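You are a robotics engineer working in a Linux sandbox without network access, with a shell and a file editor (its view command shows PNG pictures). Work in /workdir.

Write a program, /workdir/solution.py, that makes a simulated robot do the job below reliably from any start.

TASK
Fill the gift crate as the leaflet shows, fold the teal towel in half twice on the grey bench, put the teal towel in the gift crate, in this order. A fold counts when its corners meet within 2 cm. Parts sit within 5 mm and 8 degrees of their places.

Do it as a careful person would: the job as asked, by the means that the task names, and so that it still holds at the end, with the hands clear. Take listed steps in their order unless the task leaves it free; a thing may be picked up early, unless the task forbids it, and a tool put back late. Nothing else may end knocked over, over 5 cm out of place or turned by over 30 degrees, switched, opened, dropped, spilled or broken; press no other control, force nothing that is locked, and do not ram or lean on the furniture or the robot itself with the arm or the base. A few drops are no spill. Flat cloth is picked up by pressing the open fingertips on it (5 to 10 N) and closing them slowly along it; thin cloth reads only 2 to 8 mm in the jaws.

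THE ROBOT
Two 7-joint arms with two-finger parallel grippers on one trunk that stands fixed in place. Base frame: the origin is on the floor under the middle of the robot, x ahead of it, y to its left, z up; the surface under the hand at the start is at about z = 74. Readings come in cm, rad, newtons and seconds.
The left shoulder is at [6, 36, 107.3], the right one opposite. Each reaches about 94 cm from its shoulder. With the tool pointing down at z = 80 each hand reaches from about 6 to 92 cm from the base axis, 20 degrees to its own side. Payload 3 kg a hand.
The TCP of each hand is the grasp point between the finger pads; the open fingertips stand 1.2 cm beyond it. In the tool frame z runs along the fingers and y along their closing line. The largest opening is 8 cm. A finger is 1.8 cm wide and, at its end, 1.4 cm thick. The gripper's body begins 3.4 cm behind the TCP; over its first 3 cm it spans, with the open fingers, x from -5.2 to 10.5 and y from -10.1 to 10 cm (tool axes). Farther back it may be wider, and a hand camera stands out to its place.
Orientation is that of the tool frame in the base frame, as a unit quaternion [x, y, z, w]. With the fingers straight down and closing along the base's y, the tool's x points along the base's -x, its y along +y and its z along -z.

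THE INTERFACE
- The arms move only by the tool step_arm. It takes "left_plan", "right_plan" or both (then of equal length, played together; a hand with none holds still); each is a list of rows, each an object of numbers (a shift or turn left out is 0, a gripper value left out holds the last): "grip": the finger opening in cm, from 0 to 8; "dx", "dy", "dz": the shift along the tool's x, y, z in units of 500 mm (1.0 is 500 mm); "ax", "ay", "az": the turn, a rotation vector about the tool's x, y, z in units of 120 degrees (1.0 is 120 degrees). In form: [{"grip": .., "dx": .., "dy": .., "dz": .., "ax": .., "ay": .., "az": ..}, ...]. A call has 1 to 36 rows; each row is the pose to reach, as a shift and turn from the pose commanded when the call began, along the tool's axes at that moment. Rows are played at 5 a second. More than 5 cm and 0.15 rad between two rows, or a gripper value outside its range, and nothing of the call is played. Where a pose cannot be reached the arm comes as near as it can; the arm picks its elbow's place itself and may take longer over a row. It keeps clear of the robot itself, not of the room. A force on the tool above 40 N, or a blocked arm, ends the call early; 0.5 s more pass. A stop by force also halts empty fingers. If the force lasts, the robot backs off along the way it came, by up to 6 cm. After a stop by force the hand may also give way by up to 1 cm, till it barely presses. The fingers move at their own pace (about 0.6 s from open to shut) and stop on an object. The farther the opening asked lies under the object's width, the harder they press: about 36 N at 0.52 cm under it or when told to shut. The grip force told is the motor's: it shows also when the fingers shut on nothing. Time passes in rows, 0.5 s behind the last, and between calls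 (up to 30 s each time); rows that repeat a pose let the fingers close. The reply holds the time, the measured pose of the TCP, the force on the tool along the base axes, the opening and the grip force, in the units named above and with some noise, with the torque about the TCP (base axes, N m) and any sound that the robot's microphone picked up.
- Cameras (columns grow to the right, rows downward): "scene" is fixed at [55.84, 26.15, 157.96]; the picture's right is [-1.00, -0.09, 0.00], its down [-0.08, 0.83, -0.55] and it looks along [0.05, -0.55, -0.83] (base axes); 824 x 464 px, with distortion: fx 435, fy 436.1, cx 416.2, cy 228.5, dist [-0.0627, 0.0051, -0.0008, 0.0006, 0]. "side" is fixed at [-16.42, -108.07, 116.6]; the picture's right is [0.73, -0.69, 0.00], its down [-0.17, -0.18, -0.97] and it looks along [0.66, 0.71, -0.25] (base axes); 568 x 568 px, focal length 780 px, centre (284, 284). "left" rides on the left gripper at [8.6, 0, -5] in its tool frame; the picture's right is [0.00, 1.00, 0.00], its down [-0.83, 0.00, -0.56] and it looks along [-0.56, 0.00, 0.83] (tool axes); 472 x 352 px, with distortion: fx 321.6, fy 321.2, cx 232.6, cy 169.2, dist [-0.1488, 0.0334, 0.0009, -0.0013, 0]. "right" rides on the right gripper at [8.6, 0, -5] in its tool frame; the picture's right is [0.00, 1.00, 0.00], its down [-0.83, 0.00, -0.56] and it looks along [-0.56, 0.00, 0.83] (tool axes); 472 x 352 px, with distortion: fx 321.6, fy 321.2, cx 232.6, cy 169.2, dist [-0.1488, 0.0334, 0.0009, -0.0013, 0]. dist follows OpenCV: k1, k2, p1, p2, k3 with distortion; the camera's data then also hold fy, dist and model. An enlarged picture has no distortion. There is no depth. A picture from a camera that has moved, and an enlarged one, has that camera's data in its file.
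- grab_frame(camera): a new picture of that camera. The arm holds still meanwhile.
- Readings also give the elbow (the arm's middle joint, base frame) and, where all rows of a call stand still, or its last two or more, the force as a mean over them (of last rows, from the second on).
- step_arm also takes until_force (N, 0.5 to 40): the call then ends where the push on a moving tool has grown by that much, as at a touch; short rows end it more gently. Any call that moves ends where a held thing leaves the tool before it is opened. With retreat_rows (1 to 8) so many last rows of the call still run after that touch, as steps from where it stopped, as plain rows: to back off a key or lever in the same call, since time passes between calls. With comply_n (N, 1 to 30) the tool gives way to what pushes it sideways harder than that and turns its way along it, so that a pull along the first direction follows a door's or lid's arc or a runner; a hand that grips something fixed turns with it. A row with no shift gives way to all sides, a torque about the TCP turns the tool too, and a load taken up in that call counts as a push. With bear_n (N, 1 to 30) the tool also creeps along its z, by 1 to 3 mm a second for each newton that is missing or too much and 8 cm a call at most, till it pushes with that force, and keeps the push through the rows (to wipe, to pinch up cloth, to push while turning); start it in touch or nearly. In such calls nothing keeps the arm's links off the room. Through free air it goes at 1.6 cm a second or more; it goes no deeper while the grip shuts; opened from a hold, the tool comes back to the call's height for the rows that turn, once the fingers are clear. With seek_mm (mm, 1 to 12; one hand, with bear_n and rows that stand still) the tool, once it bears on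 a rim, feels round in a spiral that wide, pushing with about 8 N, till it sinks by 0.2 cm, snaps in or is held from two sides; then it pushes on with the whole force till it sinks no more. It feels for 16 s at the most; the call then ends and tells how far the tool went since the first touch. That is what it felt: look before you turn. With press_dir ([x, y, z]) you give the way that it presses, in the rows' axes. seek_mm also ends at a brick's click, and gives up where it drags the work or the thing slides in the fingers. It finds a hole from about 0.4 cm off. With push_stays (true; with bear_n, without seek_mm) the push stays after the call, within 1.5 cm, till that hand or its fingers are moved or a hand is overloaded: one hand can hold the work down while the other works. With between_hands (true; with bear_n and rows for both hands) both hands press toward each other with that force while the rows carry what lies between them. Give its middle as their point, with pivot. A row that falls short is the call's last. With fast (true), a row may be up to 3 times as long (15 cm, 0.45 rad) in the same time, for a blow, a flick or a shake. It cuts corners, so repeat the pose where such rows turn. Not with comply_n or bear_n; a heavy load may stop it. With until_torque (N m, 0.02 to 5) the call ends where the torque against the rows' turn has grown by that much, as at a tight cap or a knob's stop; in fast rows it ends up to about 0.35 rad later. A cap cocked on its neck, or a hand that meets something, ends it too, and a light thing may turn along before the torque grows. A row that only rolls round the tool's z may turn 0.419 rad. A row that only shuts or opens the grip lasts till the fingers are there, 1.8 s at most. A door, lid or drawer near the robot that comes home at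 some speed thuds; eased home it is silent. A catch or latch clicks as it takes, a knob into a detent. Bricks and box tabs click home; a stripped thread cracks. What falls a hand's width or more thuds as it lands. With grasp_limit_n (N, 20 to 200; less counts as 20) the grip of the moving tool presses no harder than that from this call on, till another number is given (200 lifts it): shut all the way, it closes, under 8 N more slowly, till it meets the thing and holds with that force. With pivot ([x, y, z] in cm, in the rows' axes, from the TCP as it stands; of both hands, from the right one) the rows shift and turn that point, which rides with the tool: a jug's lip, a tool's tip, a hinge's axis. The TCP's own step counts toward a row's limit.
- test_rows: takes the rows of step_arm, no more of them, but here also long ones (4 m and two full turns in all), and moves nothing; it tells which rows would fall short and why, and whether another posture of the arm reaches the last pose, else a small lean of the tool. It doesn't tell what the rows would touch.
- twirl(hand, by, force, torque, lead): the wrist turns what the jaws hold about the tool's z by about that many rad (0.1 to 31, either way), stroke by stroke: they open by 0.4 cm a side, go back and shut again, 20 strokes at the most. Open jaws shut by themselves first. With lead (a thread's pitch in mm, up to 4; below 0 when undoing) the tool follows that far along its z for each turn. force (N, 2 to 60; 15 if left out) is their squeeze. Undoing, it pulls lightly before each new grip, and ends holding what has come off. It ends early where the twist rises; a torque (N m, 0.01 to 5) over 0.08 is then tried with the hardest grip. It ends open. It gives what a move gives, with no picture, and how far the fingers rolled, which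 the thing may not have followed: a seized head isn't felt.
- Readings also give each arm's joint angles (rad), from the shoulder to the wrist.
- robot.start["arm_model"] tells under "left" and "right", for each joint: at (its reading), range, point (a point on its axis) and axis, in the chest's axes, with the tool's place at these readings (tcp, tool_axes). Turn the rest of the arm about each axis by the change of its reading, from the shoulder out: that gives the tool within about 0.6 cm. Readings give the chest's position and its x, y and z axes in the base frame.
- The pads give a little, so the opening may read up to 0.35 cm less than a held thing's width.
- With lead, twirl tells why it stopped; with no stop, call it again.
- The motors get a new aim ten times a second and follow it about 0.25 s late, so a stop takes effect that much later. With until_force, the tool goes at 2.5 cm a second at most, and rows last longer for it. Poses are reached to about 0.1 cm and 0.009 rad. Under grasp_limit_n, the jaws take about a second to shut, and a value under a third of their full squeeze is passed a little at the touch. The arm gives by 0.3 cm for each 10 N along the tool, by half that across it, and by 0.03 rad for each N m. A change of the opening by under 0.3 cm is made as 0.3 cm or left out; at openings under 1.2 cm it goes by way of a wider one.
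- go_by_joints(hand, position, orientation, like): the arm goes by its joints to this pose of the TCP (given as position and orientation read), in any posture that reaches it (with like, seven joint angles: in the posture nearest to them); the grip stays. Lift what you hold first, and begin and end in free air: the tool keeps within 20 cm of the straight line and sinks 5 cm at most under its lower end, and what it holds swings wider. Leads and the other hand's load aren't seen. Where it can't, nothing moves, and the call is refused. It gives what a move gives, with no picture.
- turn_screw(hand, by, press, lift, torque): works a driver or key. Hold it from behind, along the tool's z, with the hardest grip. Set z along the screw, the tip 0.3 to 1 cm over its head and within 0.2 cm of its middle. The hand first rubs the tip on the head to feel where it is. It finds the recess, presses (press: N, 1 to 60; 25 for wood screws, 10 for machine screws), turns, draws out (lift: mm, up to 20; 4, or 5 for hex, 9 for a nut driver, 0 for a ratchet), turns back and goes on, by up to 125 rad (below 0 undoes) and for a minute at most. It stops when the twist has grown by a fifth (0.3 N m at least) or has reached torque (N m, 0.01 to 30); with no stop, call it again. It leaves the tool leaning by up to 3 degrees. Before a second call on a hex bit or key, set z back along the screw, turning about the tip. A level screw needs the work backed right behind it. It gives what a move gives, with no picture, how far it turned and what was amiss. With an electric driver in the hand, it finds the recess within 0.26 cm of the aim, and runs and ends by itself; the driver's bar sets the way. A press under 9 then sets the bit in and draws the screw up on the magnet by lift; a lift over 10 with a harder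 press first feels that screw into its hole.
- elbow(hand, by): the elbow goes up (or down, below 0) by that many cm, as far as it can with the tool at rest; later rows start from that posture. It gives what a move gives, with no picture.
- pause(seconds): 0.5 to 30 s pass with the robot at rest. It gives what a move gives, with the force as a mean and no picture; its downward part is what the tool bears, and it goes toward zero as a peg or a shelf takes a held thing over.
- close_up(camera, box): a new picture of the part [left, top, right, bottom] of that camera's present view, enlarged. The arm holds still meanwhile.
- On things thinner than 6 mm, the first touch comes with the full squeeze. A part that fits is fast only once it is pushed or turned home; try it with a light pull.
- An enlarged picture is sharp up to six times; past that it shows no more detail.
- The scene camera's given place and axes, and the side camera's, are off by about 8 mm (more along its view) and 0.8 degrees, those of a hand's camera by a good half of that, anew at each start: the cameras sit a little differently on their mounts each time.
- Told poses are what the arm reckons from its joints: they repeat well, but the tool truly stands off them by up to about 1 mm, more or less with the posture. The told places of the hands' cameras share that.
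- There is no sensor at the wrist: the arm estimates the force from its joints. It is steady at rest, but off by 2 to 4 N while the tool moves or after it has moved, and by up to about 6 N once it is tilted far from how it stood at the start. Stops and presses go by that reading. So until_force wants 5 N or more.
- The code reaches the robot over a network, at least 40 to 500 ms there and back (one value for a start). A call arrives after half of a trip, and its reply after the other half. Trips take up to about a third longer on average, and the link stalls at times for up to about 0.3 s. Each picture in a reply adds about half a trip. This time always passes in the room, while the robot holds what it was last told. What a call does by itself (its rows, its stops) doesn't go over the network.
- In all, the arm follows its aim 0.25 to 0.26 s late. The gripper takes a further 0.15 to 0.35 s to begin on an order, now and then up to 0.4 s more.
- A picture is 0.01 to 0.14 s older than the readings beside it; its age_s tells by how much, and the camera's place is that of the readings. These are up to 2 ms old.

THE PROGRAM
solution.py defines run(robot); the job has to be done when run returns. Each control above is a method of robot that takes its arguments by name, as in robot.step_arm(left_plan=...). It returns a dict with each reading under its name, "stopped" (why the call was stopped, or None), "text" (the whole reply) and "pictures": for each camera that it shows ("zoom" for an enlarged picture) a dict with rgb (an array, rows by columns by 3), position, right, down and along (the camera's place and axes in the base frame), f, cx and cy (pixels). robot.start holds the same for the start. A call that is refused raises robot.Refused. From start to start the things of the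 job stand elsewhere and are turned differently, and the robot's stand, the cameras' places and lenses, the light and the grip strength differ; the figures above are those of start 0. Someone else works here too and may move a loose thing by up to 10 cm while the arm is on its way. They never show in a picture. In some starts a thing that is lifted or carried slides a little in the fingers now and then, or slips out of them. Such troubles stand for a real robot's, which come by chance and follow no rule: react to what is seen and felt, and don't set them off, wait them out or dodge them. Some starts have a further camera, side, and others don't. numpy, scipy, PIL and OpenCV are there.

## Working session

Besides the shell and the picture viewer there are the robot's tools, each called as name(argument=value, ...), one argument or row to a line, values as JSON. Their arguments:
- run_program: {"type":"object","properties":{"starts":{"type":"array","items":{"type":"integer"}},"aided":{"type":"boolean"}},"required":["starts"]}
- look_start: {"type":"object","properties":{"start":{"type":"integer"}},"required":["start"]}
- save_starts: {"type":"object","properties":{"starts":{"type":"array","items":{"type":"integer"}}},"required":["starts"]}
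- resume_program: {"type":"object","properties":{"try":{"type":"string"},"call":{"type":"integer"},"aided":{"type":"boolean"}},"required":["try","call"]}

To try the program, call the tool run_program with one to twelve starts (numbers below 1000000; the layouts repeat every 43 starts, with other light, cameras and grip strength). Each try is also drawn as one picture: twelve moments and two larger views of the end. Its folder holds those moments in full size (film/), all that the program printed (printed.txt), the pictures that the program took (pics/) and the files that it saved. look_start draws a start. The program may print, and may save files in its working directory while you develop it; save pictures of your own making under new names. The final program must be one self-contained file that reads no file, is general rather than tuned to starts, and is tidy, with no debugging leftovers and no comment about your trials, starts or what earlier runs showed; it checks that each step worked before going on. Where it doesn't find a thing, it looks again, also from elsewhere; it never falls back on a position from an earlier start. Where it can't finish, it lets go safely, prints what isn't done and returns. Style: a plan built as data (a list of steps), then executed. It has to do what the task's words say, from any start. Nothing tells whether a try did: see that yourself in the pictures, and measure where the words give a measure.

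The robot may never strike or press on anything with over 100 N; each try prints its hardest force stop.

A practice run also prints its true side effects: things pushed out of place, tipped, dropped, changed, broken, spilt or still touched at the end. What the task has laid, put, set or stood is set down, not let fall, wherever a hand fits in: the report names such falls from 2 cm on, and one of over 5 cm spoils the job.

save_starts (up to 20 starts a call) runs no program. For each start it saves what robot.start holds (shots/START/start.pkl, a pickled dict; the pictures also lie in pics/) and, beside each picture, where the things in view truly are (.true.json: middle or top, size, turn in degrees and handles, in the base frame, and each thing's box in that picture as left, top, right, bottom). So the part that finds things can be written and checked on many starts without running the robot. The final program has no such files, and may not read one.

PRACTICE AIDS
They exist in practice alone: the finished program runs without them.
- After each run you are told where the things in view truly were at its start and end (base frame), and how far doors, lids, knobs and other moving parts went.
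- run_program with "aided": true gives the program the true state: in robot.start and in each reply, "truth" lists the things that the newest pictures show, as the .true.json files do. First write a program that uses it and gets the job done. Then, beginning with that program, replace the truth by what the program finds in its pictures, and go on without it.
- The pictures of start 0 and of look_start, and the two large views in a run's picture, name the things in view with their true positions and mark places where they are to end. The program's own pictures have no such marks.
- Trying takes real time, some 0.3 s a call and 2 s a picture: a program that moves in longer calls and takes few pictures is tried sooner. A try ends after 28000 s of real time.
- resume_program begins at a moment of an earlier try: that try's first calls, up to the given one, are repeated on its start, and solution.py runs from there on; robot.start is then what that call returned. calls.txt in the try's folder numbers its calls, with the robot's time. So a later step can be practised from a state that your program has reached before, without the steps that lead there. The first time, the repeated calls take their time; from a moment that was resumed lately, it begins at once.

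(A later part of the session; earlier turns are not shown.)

View /workdir/v/a.png

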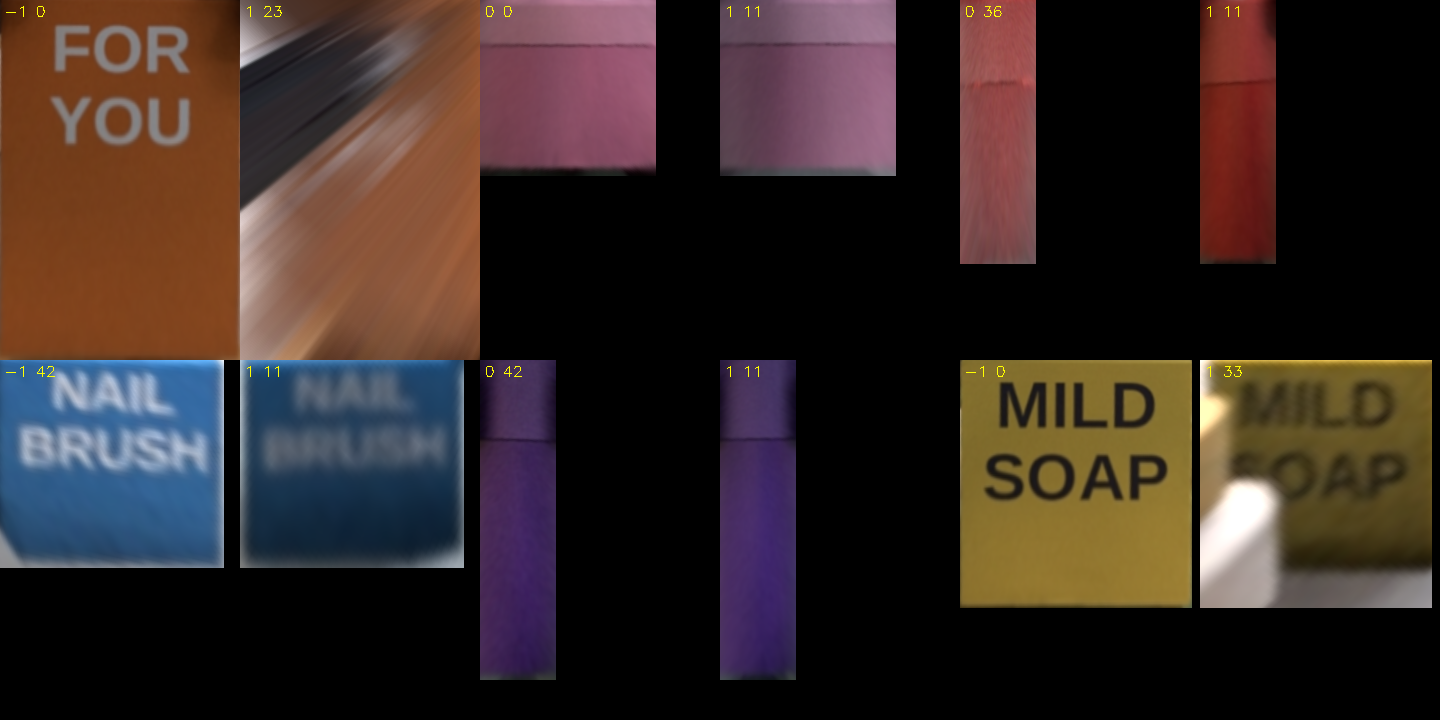

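```bash
cd /workdir && ls && cat build.sh && cat src/a_core.py
```

```text
build.sh
col.py
col2.py
dev
ds.py
geo0.py
geo1.py
geo2.py
last.sh
mont.py
mp.py
pics
runs
shots
solution.py
src
start0
t_c.py
t_cal.py
t_f.py
t_g.py
t_h.py
t_s.py
tr.py
v
#!/bin/bash
cd /workdir; cat src/*.py "$@" > solution.py; python -m pyflakes solution.py 2>/dev/null | head; python -c "import solution"
"""Fills the gift crate, folds the teal towel twice and lays it in the crate.

Lengths are in cm, angles in degrees, and poses are 4 x 4 matrices in the base frame.
"""
from collections import namedtuple
from functools import lru_cache
from itertools import combinations, permutations, product

import cv2
import numpy as np
from scipy.spatial.transform import Rotation

BENCH_Z = 74.0
HANDS = ("left", "right")
SHOULDER = {"left": np.array([6.0, 36.0, 107.3]), "right": np.array([6.0, -36.0, 107.3])}
UP = np.array([0.0, 0.0, 1.0])
FINGERS_DOWN = np.diag([-1.0, 1.0, -1.0])
TIP = 1.2                                   # fingertips beyond the TCP
LENS = np.array([8.6, 0.0, -5.0])           # hand camera, tool frame


class Failed(Exception):
    """A step cannot be finished."""


# ---------------------------------------------------------------- geometry

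def unit(v):
    v = np.asarray(v, float)
    return v / np.maximum(np.linalg.norm(v, axis=-1, keepdims=True), 1e-9)


def length(v):
    return float(np.linalg.norm(v))


def wrap(angle, period=360.0):
    return (angle + period / 2) % period - period / 2


def bearing(v):
    return float(np.degrees(np.arctan2(v[1], v[0])))


def heading(angle):
    return np.array([np.cos(np.radians(angle)), np.sin(np.radians(angle))])


def spin(vector):
    """Rotation matrix of a rotation vector in rad."""
    return cv2.Rodrigues(np.asarray(vector, float))[0]


def spin_vector(matrix):
    return Rotation.from_matrix(matrix).as_rotvec()


def about(axis, angle):
    return spin(np.eye(3)["xyz".index(axis)] * np.radians(angle))


def pose(position=(0, 0, 0), axes=np.eye(3)):
    out = np.eye(4)
    out[:3, :3], out[:3, 3] = axes, position
    return out


def standing(xy, z, yaw):
    return pose([xy[0], xy[1], z], about("z", yaw))


def tool_axes(yaw, pitch=0.0, roll=0.0):
    """Fingers down with the camera looking toward yaw; pitch leans the fingers that way."""
    return about("z", yaw) @ about("y", -pitch) @ about("x", roll) @ FINGERS_DOWN


def shifted(frame, shift):
    return pose(frame[:3, 3] + shift, frame[:3, :3])


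def at_height(frame, z):
    return shifted(frame, UP * (z - frame[2, 3]))


def apply(frame, points):
    return np.asarray(points, float) @ frame[:3, :3].T + frame[:3, 3]


def invert(frame):
    return pose(-frame[:3, :3].T @ frame[:3, 3], frame[:3, :3].T)


def yaw_of(frame):
    return bearing(frame[:3, 0])


def tilt_of(frame):
    return float(np.degrees(np.arccos(np.clip(frame[2, 2], -1, 1))))


# ---------------------------------------------------------------- shapes of the things

Solid = namedtuple("Solid", "round centre half colour bevel")


def box(x, y, z, colour):
    span = np.sort(np.array([x, y, z], float), axis=1)
    return Solid(False, span.mean(1), (span[:, 1] - span[:, 0]) / 2, colour, 0.0)


def cylinder(radius, z, colour, bevel=0.0, at=(0.0, 0.0)):
    return Solid(True, np.array([*at, (z[0] + z[1]) / 2]),
                 np.array([radius, radius, (z[1] - z[0]) / 2]), colour, bevel)


def carton(thick, wide, tall, colour):
    return [box((-thick / 2, thick / 2), (-wide / 2, wide / 2), (0, tall), colour)]


def bottle(colour):
    return [cylinder(1.6, (0, 5.5), colour, 0.25), cylinder(1.6, (5.5, 7.15), colour, 0.9),
            cylinder(1.1, (7.15, 8.8), "cap", 0.15)]


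class Body:
    """A rigid thing made of boxes and cylinders; its origin is the middle of its underside."""

    def __init__(self, name, solids, frame=None, rims=()):
        self.name, self.solids, self.pose, self.rims = name, solids, frame, list(rims)
        self.round = solids[0].round
        self.half = solids[0].half
        self.height = max(s.centre[2] + s.half[2] for s in solids)

    def at(self, frame):
        return Body(self.name, self.solids, frame, self.rims)

    @property
    def middle(self):
        return apply(self.pose, UP * self.height / 2)

    def distance(self, points):
        """Signed distance of the points from the surface."""
        local = apply(invert(self.pose), points)
        nearest = np.inf
        for solid in self.solids:
            p = np.abs(local - solid.centre)
            if solid.round:
                q = np.stack([np.hypot(p[..., 0], p[..., 1]), p[..., 2]], -1) - solid.half[1:]
            else:
                q = p - solid.half
            outside = np.linalg.norm(np.maximum(q, 0), axis=-1)
            nearest = np.minimum(nearest, outside + np.minimum(q.max(-1), 0))
        return nearest


# name: solids, place in the crate (x toward the card slot, y to the left), place in the holder
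Part = namedtuple("Part", "solids seat stock")
PARTS = {
    "gift card": Part(carton(0.3, 6.0, 9.0, "orange"), (16.6, 0.0, 2.8), (14.8, 0.0)),
    "hand cream jar": Part([cylinder(2.2, (0, 4.4), "pink", 0.25)], (12.48, -7.4, 1.0), (-12.9, 2.7)),
    "lotion bottle": Part(bottle("white"), (12.48, -1.7, 1.0), (3.8, 3.2)),
    "body wash bottle": Part(bottle("black"), (12.48, 3.2, 1.0), (9.5, 0.0)),
    "shampoo bottle": Part(bottle("green"), (12.48, 8.1, 1.0), (3.8, -3.2)),
    "nail brush carton": Part(carton(2.0, 5.6, 5.2, "blue"), (6.47, -7.1, 1.0), (-7.1, -2.5)),
    "lip balm": Part([cylinder(0.95, (0, 6.6), "red", 0.15)], (6.47, 1.7, 1.0), (-12.9, -4.0)),
    "scent roller": Part([cylinder(0.95, (0, 8.0), "purple", 0.15)], (6.47, -1.9, 1.0), (-7.1, 4.2)),
    "soap carton": Part(carton(2.2, 5.8, 6.2, "yellow"), (6.47, 7.0, 1.0), (-1.9, 0.0)),
}
CARD = "gift card"
CRATE_FLOOR, INSERT_TOP, CRATE_TOP = 0.6, 3.0, 5.0
BAY = np.array([[-16.7, -10.5], [3.7, 10.5]])       # the towel's compartment
HOLDER_FLOOR, HOLDER_TOP = 0.4, 1.6


def pocket(part, xy, z, play, colour):
    """The rim of the pocket that takes the part."""
    foot = part.solids[0]
    return Solid(foot.round, np.array([*xy, z]), (foot.half + play) * (1, 1, 0), colour, 0.0)


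def make_crate():
    walls = (0, CRATE_TOP)
    solids = [box((-17.3, 15.9), (-11.1, 11.1), (0, CRATE_FLOOR), "wood"),
              box((-17.3, 15.9), (-11.1, -10.5), walls, "wood"),
              box((-17.3, 15.9), (10.5, 11.1), walls, "wood"),
              box((-17.3, -16.7), (-11.1, 11.1), walls, "wood"),
              box((15.3, 15.9), (-11.1, 11.1), walls, "wood"),
              box((15.9, 17.3), (-4.0, 4.0), walls, "wood"),
              box((3.7, 4.27), (-10.5, 10.5), (0, 3.6), "wood"),
              box((4.27, 15.3), (-10.5, 10.5), (0, INSERT_TOP), "insert")]
    rims = [pocket(part, part.seat[:2], 2.76, 0.08, "insert") for name, part in PARTS.items() if name != CARD]
    return Body("gift crate", solids, rims=rims)


def make_holder():
    solids = [box((-15.85, 15.85), (-5.8, 5.8), (0, HOLDER_TOP), "holder"),
              box((13.85, 15.85), (-5.8, 5.8), (0, 3.4), "holder")]
    rims = [pocket(part, part.stock, HOLDER_TOP, 0.2, "holder") for name, part in PARTS.items() if name != CARD]
    return Body("holder", solids, rims=rims)


def make_hand(opening, frame=np.eye(4), slack=0.0):
    solids = [box((-2.2, 2.2), (-10.1, 10.1), (-5.0, -3.4), "hand"),
              box((-3.2, 3.2), (-10.1, 10.1), (-11.0, -5.0), "hand"),
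              box((-5.7, -3.2), (-2.0, 2.0), (-9.2, -4.6), "hand"),
              box((7.2, 11.8), (-1.8, 1.8), (-10.0, -5.2), "hand")]
    for side, (z, thick) in product((-1, 1), (((-0.2, TIP), 1.45), ((-1.5, -0.2), 2.0), ((-3.4, -1.5), 2.8))):
        solids.append(box((-0.9, 0.9), (side * opening / 2, side * (opening / 2 + thick)), z, "hand"))
    if slack:
        solids = [s._replace(half=s.half + slack) for s in solids[4:]]
    return Body("hand", solids, frame)


@lru_cache(None)
def hand_skin(opening):
    """Points on the hand's surface, in the tool frame."""
    points = []
    for solid in make_hand(opening).solids:
        step = 0.45 if solid.half[0] < 1 else 0.9
        axes = [np.linspace(-h, h, int(np.ceil(2 * h / step)) + 1) for h in solid.half]
        grid = np.stack(np.meshgrid(*axes), -1).reshape(-1, 3)
        on_edges = np.isclose(np.abs(grid), solid.half).sum(1) >= 2
        points.append(grid[on_edges | np.isclose(grid[:, 2], solid.half[2])] + solid.centre)
    return np.vstack(points)


@lru_cache(None)
def skin_of(name):
    """Evenly spread points on a thing's surface with their normals, areas and colours."""
    body = make_crate() if name == "gift crate" else Body(name, PARTS[name].solids)
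    step = 2.2 if name == "gift crate" else 0.33 * (body.half[1] * body.height) ** 0.4
    patches = []

    def spread(half):
        count = max(1, round(2 * half / step))
        return (np.arange(count) * 2 + 1 - count) * half / count, 2 * half / count

    for solid in body.solids:
        (xs, dx), (ys, dy), (zs, dz) = (spread(half) for half in solid.half)
        if solid.round:
            arcs, arc = spread(np.pi * solid.half[0])
            ring = [np.append(heading(np.degrees(a / solid.half[0])), 0) for a in arcs]
            found = [(out * solid.half[0] + UP * z, out, arc * dz) for out, z in product(ring, zs)]
            found += [(np.array([x, y, end * solid.half[2]]), UP * end, dx * dy)
                      for x, y, end in product(xs, ys, (-1, 1)) if np.hypot(x, y) < solid.half[0]]
        else:
            found = []
            for axis, end in product(range(3), (-1, 1)):
                spans = [[end * solid.half[k]] if k == axis else span for k, span in enumerate((xs, ys, zs))]
                area = dx * dy * dz / (dx, dy, dz)[axis]
                found += [(np.array(point), np.eye(3)[axis] * end, area) for point in product(*spans)]
        patches += [(point + solid.centre, normal, area, solid.colour) for point, normal, area in found]
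    points, normals, areas, colours = (np.array(column) for column in zip(*patches))
    bare = body.at(np.eye(4)).distance(points + 0.05 * normals) > 0.02
    if name == "gift crate":
        bare &= normals[:, 2] > 0.5
    return points[bare], normals[bare], areas[bare], colours[bare]


def hit_depth(solid, origin, rays):
    """How far each ray goes until it meets the solid (body frame)."""
    origin = origin - solid.centre
    with np.errstate(all="ignore"):
        a, b = (-solid.half - origin) / rays, (solid.half - origin) / rays
        near, far = np.minimum(a, b), np.maximum(a, b)
        if solid.round:
            square, along = (rays[:, :2] ** 2).sum(1), rays[:, :2] @ origin[:2]
            root = np.sqrt(along ** 2 - square * (origin[:2] @ origin[:2] - solid.half[0] ** 2))
            near[:, :2], far[:, :2] = ((-along - root) / square)[:, None], ((root - along) / square)[:, None]
        enter, leave = near.max(1), far.min(1)
        return np.where((enter < leave) & (enter > 0), enter, np.inf)


def cast(bodies, origin, rays):
    """Depth, colour name and body number (-1: the bench) of what each ray meets first."""
    depth = np.where(rays[:, 2] < -1e-6, (BENCH_Z - origin[2]) / np.minimum(rays[:, 2], -1e-6), 1e3)
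    colour, owner = np.full(len(rays), "bench", "U8"), np.full(len(rays), -1)
    for number, body in enumerate(bodies):
        start, local = apply(invert(body.pose), origin), rays @ body.pose[:3, :3]
        for solid in body.solids:
            way = solid.centre - start
            near = np.flatnonzero((local @ way) ** 2 > way @ way - solid.half @ solid.half)
            if len(near):
                hit = hit_depth(solid, start, local[near])
                first = hit < depth[near]
                near = near[first]
                depth[near], colour[near], owner[near] = hit[first], solid.colour, number
    return depth, colour, owner
```

```bash
cd /workdir && cat src/b_sight.py
```

```text
# ---------------------------------------------------------------- pictures

# Ranges of hue and saturation in the plane (log R/G, log B/G), and of log brightness over the bench's.
PALETTE = {
    "red": ((-18, 8), (0.36, 2.5), (-3, 1)),
    "pink": ((14, 46), (0.17, 0.8), (-3, 1)),
    "purple": ((54, 80), (0.28, 2.0), (-3, 1)),
    "blue": ((130, 162), (0.3, 1.6), (-3, 1)),
    "teal": ((168, 187), (0.33, 1.8), (-3, 1)),
    "green": ((186, 218), (0.17, 2.5), (-3, -0.3)),
    "insert": ((208, 229), (0.19, 0.38), (-3, 0.2)),
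    "yellow": ((271, 283), (0.5, 1.3), (-3, 1)),
    "cap": ((283, 293), (0.24, 0.5), (-3, 1)),
    "wood": ((299, 309), (0.24, 0.75), (-3, 1)),
    "orange": ((308, 328), (0.48, 1.3), (-3, 1)),
    "white": ((0, 360), (0, 0.07), (-0.5, 1)),
    "black": ((0, 360), (0, 0.12), (-4, -0.95)),
    "holder": ((0, 360), (0, 0.12), (-0.8, -0.2)),
    "bench": ((0, 360), (0, 0.07), (-0.5, 0.1)),
    "hand": ((0, 360), (0, 0.15), (-4, 1)),
}
MOUNT_ERROR = np.array([0.5, 0.5, 0.5, 0.009, 0.009, 0.009])
THIN = 3                                    # region maps take every third pixel


def tint_of(rgb):
    """Log R/G, log B/G, log brightness, and whether the pixel is burnt out."""
    red, green, blue = np.moveaxis(np.log(rgb + 4), -1, 0)
    return np.stack([red - green, blue - green, np.log(rgb.mean(-1) + 4), rgb.max(-1) > 249], -1)


def likeness(tint, colour, by_brightness=True):
    """How well the tints fit the colour, from 0 to 1."""
    hues, (dull, vivid), levels = PALETTE[colour]
    u, v, level, burnt = np.moveaxis(tint, -1, 0)
    saturation = np.hypot(u, v)
    hue = np.abs(wrap(np.degrees(np.arctan2(v, u)) - np.mean(hues))) - np.ptp(hues) / 2 - 5 * burnt
    miss = (np.radians(np.maximum(hue, 0)) * saturation / 0.02) ** 2
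    miss += ((saturation - np.clip(saturation, dull * (1 - 0.6 * burnt), vivid)) / 0.03) ** 2
    miss += ((level - np.clip(level, *levels)) / 0.25 * by_brightness) ** 2
    return np.maximum(1 / (1 + miss ** 2), 0.38 * burnt * (saturation < 0.1))


def likeness_each(tint, colours, by_brightness=True):
    out = np.zeros(tint.shape[:-1])
    for colour in np.unique(colours):
        out[colours == colour] = likeness(tint[colours == colour], colour, by_brightness)
    return out


def typical_tint(colour):
    hues, saturations, _ = PALETTE[colour]
    return np.r_[heading(np.mean(hues)) * 1.3 * saturations[0], 0, 0]


class Camera:
    """What is learnt of a hand's camera: how it sits on its mount, and the tint of the grey bench."""

    def __init__(self):
        self.mount, self.grey, self.calibrated = np.zeros(6), None, False


class View:
    """One picture of a hand's camera."""

    def __init__(self, picture, camera, tool, opening):
        self.picture, self.camera, self.tool = picture, camera, tool
        self.fingers = make_hand(opening, tool, slack=0.25)
        self.rgb = cv2.GaussianBlur(picture["rgb"].astype(np.float32), (0, 0), 0.7)
        self.size = np.array(self.rgb.shape[1::-1])
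        self.focal = np.array([picture["f"], picture.get("fy", picture["f"])])
        self.centre = np.array([picture["cx"], picture["cy"]])
        self.dist = np.array(picture.get("dist", np.zeros(5)), float)
        self.grid = np.stack(np.meshgrid(*(np.arange(1, n, THIN) for n in self.size)), -1)
        tint = tint_of(cv2.blur(self.rgb, (2, 2))[1::THIN, 1::THIN])
        if camera.grey is None:
            neutral = (np.abs(tint[..., :2]).max(-1) < 0.15) & (tint[..., 2] > np.median(tint[..., 2]) - 0.3)
            camera.grey = np.median(tint[neutral], axis=0) * (1, 1, 1, 0)
        self.tint = tint - camera.grey

    @property
    def position(self):
        return self.picture["position"] + self.tool[:3, :3] @ self.camera.mount[:3]

    @property
    def axes(self):
        told = np.column_stack([self.picture[key] for key in ("right", "down", "along")])
        return spin(self.tool[:3, :3] @ self.camera.mount[3:]) @ told

    def project(self, points):
        points = np.asarray(points) + np.float32(0)
        local = (points - self.position.astype(points.dtype)) @ self.axes.astype(points.dtype)
        x, y = np.moveaxis(local[..., :2] / np.maximum(local[..., 2:], 1e-3), -1, 0)
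        k1, k2, p1, p2, k3 = self.dist.tolist()
        r = np.minimum(x * x + y * y, 2.0)
        radial = 1 + r * (k1 + r * (k2 + r * k3))
        bent = np.stack([x * radial + 2 * p1 * x * y + p2 * (r + 2 * x * x),
                         y * radial + 2 * p2 * x * y + p1 * (r + 2 * y * y)], -1)
        return bent * self.focal + self.centre

    def rays(self, pixels):
        flat = ((np.asarray(pixels, float) - self.centre) / self.focal).reshape(-1, 1, 2)
        straight = cv2.undistortPoints(flat, np.eye(3), self.dist)[:, 0]
        return unit(np.column_stack([straight, np.ones(len(straight))]) @ self.axes.T)

    def on_level(self, pixels, z):
        rays = self.rays(pixels)
        return self.position + rays * ((z - self.position[2]) / np.minimum(rays[:, 2], -1e-3))[:, None]

    def holds(self, pixels, border=2.0):
        return ((pixels > border) & (pixels < self.size - 1 - border)).all(-1)

    def colours_at(self, pixels):
        where = np.clip(pixels, -5, 5000).astype(np.float32)
        return cv2.remap(self.rgb, where, None, cv2.INTER_LINEAR, borderMode=cv2.BORDER_REPLICATE)

    def cast(self, bodies, rays):
        return cast([*bodies, self.fingers], self.position, rays)


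# ---------------------------------------------------------------- fitting shapes to edges

def edge_points(solid, eye):
    """Points on the solid's rims and outlines, with their directions and the two faces that meet there."""
    step = max(0.2, length(eye - solid.centre) / 70)
    points, directions, faces = [], [], []

    def line(middle, axis, face, other_face):
        half = solid.half[axis] - 0.2
        for s in np.linspace(-half, half, int(2 * half / step) + 1) if half > 0 else ():
            points.append(middle + np.eye(3)[axis] * s)
            directions.append(np.eye(3)[axis])
            faces.append((face, other_face))

    ends = (-1, 1) if solid.half[2] else (1,)
    if solid.round:
        radius, way = solid.half[0], eye - solid.centre
        for end, angle in product(ends, np.linspace(0, 360, int(6.3 * radius / step) + 8, endpoint=False)):
            out = np.append(heading(angle), 0)
            points.append(out * radius + UP * end * solid.half[2])
            directions.append(np.cross(UP, out))
            faces.append((out, UP * end))
        for side in (-1, 1) if length(way[:2]) > 1.1 * radius else ():
            out = np.append(heading(bearing(way) + side * np.degrees(np.arccos(radius / length(way[:2])))), 0)
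            line(out * radius, 2, out, np.zeros(3))
    else:
        for (axis, a, b), side, end in product(((0, 1, 2), (1, 0, 2), (2, 0, 1)), (-1, 1), ends):
            face, other_face = np.eye(3)[a] * side, np.eye(3)[b] * end
            line((face + other_face) * solid.half, axis, face, other_face)
    return np.array(points) + solid.centre, np.array(directions), np.array(faces)


def visible_edges(view, body, others):
    """Where the body's colours border on something else: points, outward normals and both colours."""
    eye, solids = apply(invert(body.pose), view.position), body.solids + body.rims
    sets = [edge_points(solid, eye) for solid in solids]
    points, directions, faces = (np.concatenate(column) for column in zip(*sets))
    source = np.repeat(np.arange(len(solids)), [len(found[0]) for found in sets])
    normals = unit(np.cross(directions, points - eye))
    facing = np.einsum("nfk,nk->nf", faces, normals)
    normals *= np.where(facing.sum(1) < 0, -1, 1)[:, None]
    rounding = np.array([s.bevel for s in solids])[source] * (np.abs(facing).sum(1) - 1)
    own = np.array([s.colour for s in solids])[source]
    points, normals = apply(body.pose, points), normals @ body.pose[:3, :3].T
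    keep = view.holds(view.project(points), 4)
    points, normals, rounding, own, source = (x[keep] for x in (points, normals, rounding, own, source))
    if not keep.any():
        return points, normals, own, own
    distance = np.linalg.norm(points - view.position, axis=1)
    rays = [unit(points + normals * (distance * pixels / view.focal[0])[:, None] - view.position)
            for pixels in (-0.5, 0.5, 4.0)]
    depth, colour, owner = (found.reshape(3, -1) for found in view.cast([body, *others], np.vstack(rays)))
    clear = (owner[0] == 0) & (depth[1:] > distance - 0.8).all(0)
    border = (colour[0] == own) & (colour[1] != own) & (colour[2] != own)
    keep = clear & np.where(source < len(body.solids), border, (colour == own).all(0))
    return (points - normals * rounding[:, None])[keep], normals[keep], own[keep], colour[1][keep]


def match_edges(view, body, others, reach):
    """Looks up to reach cm across each expected edge: points, pixels per cm, misses in pixels, weights."""
    points, normals, own, beyond = visible_edges(view, body, others)
    if not len(points):
        return points, points, np.zeros(0), np.zeros(0)
    pixels = view.project(points)
    slopes = np.stack([view.project(points + axis * 0.01) - pixels for axis in np.eye(3)], -1) / 0.01
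    across = unit(np.linalg.solve(slopes @ slopes.transpose(0, 2, 1), slopes @ normals[..., None])[..., 0])
    slopes = np.einsum("np,npk->nk", across, slopes)
    span = int(np.clip(reach * np.median(np.linalg.norm(slopes, axis=1)), 3, 40))
    steps = np.arange(-span - 3, span + 4)
    rgb = view.colours_at(pixels[:, None] + across[:, None] * steps[:, None])
    mine = likeness_each(tint_of(rgb) - view.camera.grey, own, False)
    names, which = np.unique(beyond, return_inverse=True)
    distinct = 1 - likeness_each(np.array([typical_tint(name) for name in names])[which], own, False)
    contrast = np.linalg.norm(rgb[:, 4:-2] - rgb[:, 2:-4], axis=-1)
    peak = np.pad((contrast[:, 1:-1] >= contrast[:, :-2]) & (contrast[:, 1:-1] > contrast[:, 2:]), ((0, 0), (1, 1)))
    strength = np.tanh(contrast / (rgb[:, :-6] + rgb[:, 6:] + 20).mean(-1) * 5)
    inside = np.maximum(mine[:, :-6], mine[:, 1:-5])
    outside = np.minimum(mine[:, 6:], mine[:, 5:-1]) * distinct[:, None]
    score = peak * strength * (0.05 + inside) * (1.05 - outside)
    best = (score * np.exp(-0.7 * (steps[3:-3] / span) ** 2)).argmax(1).clip(1, 2 * span - 1)
    rows = np.arange(len(best))
    before, at, after = (contrast[rows, best + k] for k in (-1, 0, 1))
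    misses = best - span + np.clip((after - before) / np.maximum(2 * (2 * at - before - after), 1e-6), -0.5, 0.5)
    return points, slopes, misses, np.minimum(score[rows, best], 1)


def freedom(frame, slide=3.0, lift=0.001, lean=0.0001, turn=0.3):
    """How far a pose may be off, as a 6 x 6 matrix of weights; the frame's z is the lift's and turn's axis."""
    axes = np.kron(np.eye(2), frame[:3, :3])
    return axes @ np.diag(np.array([slide, slide, lift, lean, lean, turn]) ** -2.0) @ axes.T


def align(body, views, others, weights, reaches=(0.8, 0.4, 0.2), camera=None, pivot=None):
    """Moves the body, and the camera on its mount if one is given, until the edges agree.

    Returns the share of the expected edges that were found in place.
    """
    size, start = 12 if camera else 6, body.pose
    pivot = body.middle if pivot is None else pivot
    prior, moved, share = np.zeros((size, size)), np.zeros(size), 0.0
    prior[:6, :6] = weights
    if camera:
        prior[6:, 6:], moved[6:] = np.diag(MOUNT_ERROR ** -2.0), camera.mount
    for reach in reaches:
        rows, misses, trust, scales = [], [], [], []
        for view in views:
            points, slopes, miss, weight = match_edges(view, body, others, reach)
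            row = [slopes, np.cross(points - pivot - moved[:3], slopes)]
            if camera:
                axes = view.tool[:3, :3] * (view.camera is camera)
                row += [-slopes @ axes, -np.cross(points - view.position, slopes) @ axes]
            rows.append(np.hstack(row))
            misses.append(miss)
            trust.append(weight)
            scales.append(np.linalg.norm(slopes, axis=1))
        rows, misses, trust, scales = (np.concatenate(column) for column in (rows, misses, trust, scales))
        if len(rows) < 8:
            return 0.0
        step, noise = np.zeros(size), 0.6 + 0.02 * scales
        for width in np.geomspace(reach, 0.04, 6):
            left = (misses - rows @ step) / (noise + width * scales)
            weight = trust / (1 + left ** 2) ** 2 / (3 * noise) ** 2
            step = np.linalg.solve(prior + rows.T @ (rows * weight[:, None]),
                                   rows.T @ (misses * weight) - prior @ moved)
        moved += step
        body.pose = pose(pivot + moved[:3], spin(moved[3:6])) @ pose(-pivot) @ start
        if camera:
            camera.mount = moved[6:].copy()
        share = float(np.mean((trust > 0.15) & (np.abs(misses - rows @ step) < 1.0 + 0.07 * scales)))
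    return share


# ---------------------------------------------------------------- searching by colour

class Evidence:
    """Says how well poses of one body explain the colours that the other bodies leave unexplained."""

    def __init__(self, view, body, others):
        self.view = view
        self.points, self.normals, self.areas, colours = skin_of(body.name)
        self.colours, self.layer = np.unique(colours, return_inverse=True)
        self.rays = view.rays(view.grid.reshape(-1, 2))
        depth, expected, _ = (found.reshape(view.grid.shape[:2]) for found in view.cast(others, self.rays))
        explained = likeness_each(view.tint, expected)
        self.maps = np.array([likeness(view.tint, colour) * (1.6 - explained) - 0.6 for colour in self.colours])
        self.depth = cv2.erode(depth.astype(np.float32), np.ones((2, 2)))

    def seeds(self, count, chance, in_range):
        """Rays through unexplained pixels, each with a point of the body that has this colour."""
        telling = ~np.isin(self.colours, ("white", "black"))
        weight = np.maximum(self.maps - 0.3, 0).reshape(len(self.colours), -1) * telling[:, None]
        weight = (weight * in_range(self.view.position, self.rays)).ravel().astype(float)
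        if weight.sum() < 1.5:
            return np.zeros((0, 3)), np.zeros((0, 3))
        layer, pixel = np.divmod(chance.choice(len(weight), count, p=weight / weight.sum()), len(self.rays))
        spots = np.zeros((count, 3))
        for k in np.unique(layer):
            spots[layer == k] = chance.choice(self.points[self.layer == k], np.sum(layer == k))
        return self.rays[pixel], spots

    def score(self, axes, places):
        """For each pose the evidence that it covers, and the part of the picture that shows it."""
        turned = axes.transpose(0, 2, 1).astype(np.float32)
        points = self.points.astype(np.float32) @ turned + places[:, None].astype(np.float32)
        eyes = np.einsum("mji,mj->mi", axes, self.view.position - places)
        facing = np.maximum(eyes @ self.normals.T - (self.points * self.normals).sum(1), 0)
        distance = np.sqrt((eyes ** 2).sum(1)[:, None] - 2 * eyes @ self.points.T + (self.points ** 2).sum(1))
        pixels = self.view.project(points)
        column, row = np.moveaxis(np.clip((pixels + 0.5) / THIN, 0, self.view.size // THIN - 1).astype(int), -1, 0)
        shown = self.view.holds(pixels) & (distance < self.depth[row, column] + 0.3)
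        cover = shown * self.areas * facing / distance ** 3
        return (cover * self.maps[self.layer, row, column]).sum(1), cover.sum(1)


def climb(rate, axes, places, free, chance):
    """Lets the best of many poses improve by ever smaller chance steps; upright ones stay upright."""
    scores = rate(axes, places)
    for keep, shift in ((48, 0.9), (36, 0.7), (24, 0.5), (16, 0.4), (12, 0.3), (8, 0.2), (6, 0.15), (6, 0.1)):
        order = np.argsort(-scores)
        order = np.r_[order[free[order]][:keep // 2], order[~free[order]][:keep // 2]]
        brood = 360 // len(order)
        parents = np.repeat(order, brood)
        steps = chance.normal(size=(len(parents), 6)) * shift * chance.uniform(0.2, 1.3, (len(parents), 1))
        steps[::brood] = 0
        steps[~free[parents], 2:5] = 0
        axes = Rotation.from_rotvec(steps[:, 3:] * 0.3).as_matrix() @ axes[parents]
        places, free = places[parents] + steps[:, :3], free[parents]
        scores = rate(axes, places)
        best = scores.reshape(-1, brood).argmax(1) + np.arange(len(order)) * brood
        axes, places, free, scores = axes[best], places[best], free[best], scores[best]
    return axes, places, free, scores


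def search(body, views, others, in_range, levels, tumbled):
    """The poses that fit the pictures' colours best: upright on one of the levels and, if tumbled, any."""
    chance, lift = np.random.default_rng(0), UP * body.height / 2
    evidence = [Evidence(view, body, others) for view in views]
    axes, middles, free = [], [], []
    for item in evidence:
        rays, spots = item.seeds((2400 if tumbled else 900) // len(views), chance, in_range)
        if len(rays):
            loose = chance.random(len(rays)) < 0.75 * tumbled
            turns = Rotation.from_rotvec(UP * chance.uniform(0, 2 * np.pi, (len(rays), 1))).as_matrix()
            turns[loose] = Rotation.from_quat(chance.normal(size=(len(rays), 4))).as_matrix()[loose]
            z = np.where(loose, 9.0 * chance.random(len(rays)) ** 1.5, chance.choice(levels, len(rays)) + spots[:, 2])
            hits = item.view.position + rays * ((BENCH_Z + z - item.view.position[2]) / rays[:, 2])[:, None]
            axes.append(turns)
            middles.append(hits - np.einsum("mij,mj->mi", turns, spots - lift))
            free.append(loose)
    if not axes:
        return []
    nearness = [(view.position[2] - BENCH_Z - 4) ** 2 for view in views]

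    def rate(turns, centres):
        lowest = centres[:, 2] + (turns[:, 2] @ (evidence[0].points - lift).T).min(1)
        places = centres - turns @ lift
        total = sum(item.score(turns, places)[0] * weight for item, weight in zip(evidence, nearness))
        return total - 20 * np.maximum(BENCH_Z - 0.1 - lowest, 0)

    axes, middles, free, scores = climb(rate, np.vstack(axes), np.vstack(middles), np.concatenate(free), chance)
    return [(pose(middles[k] - axes[k] @ lift, axes[k]), scores[k]) for k in np.argsort(-scores) if scores[k] > 0]
```

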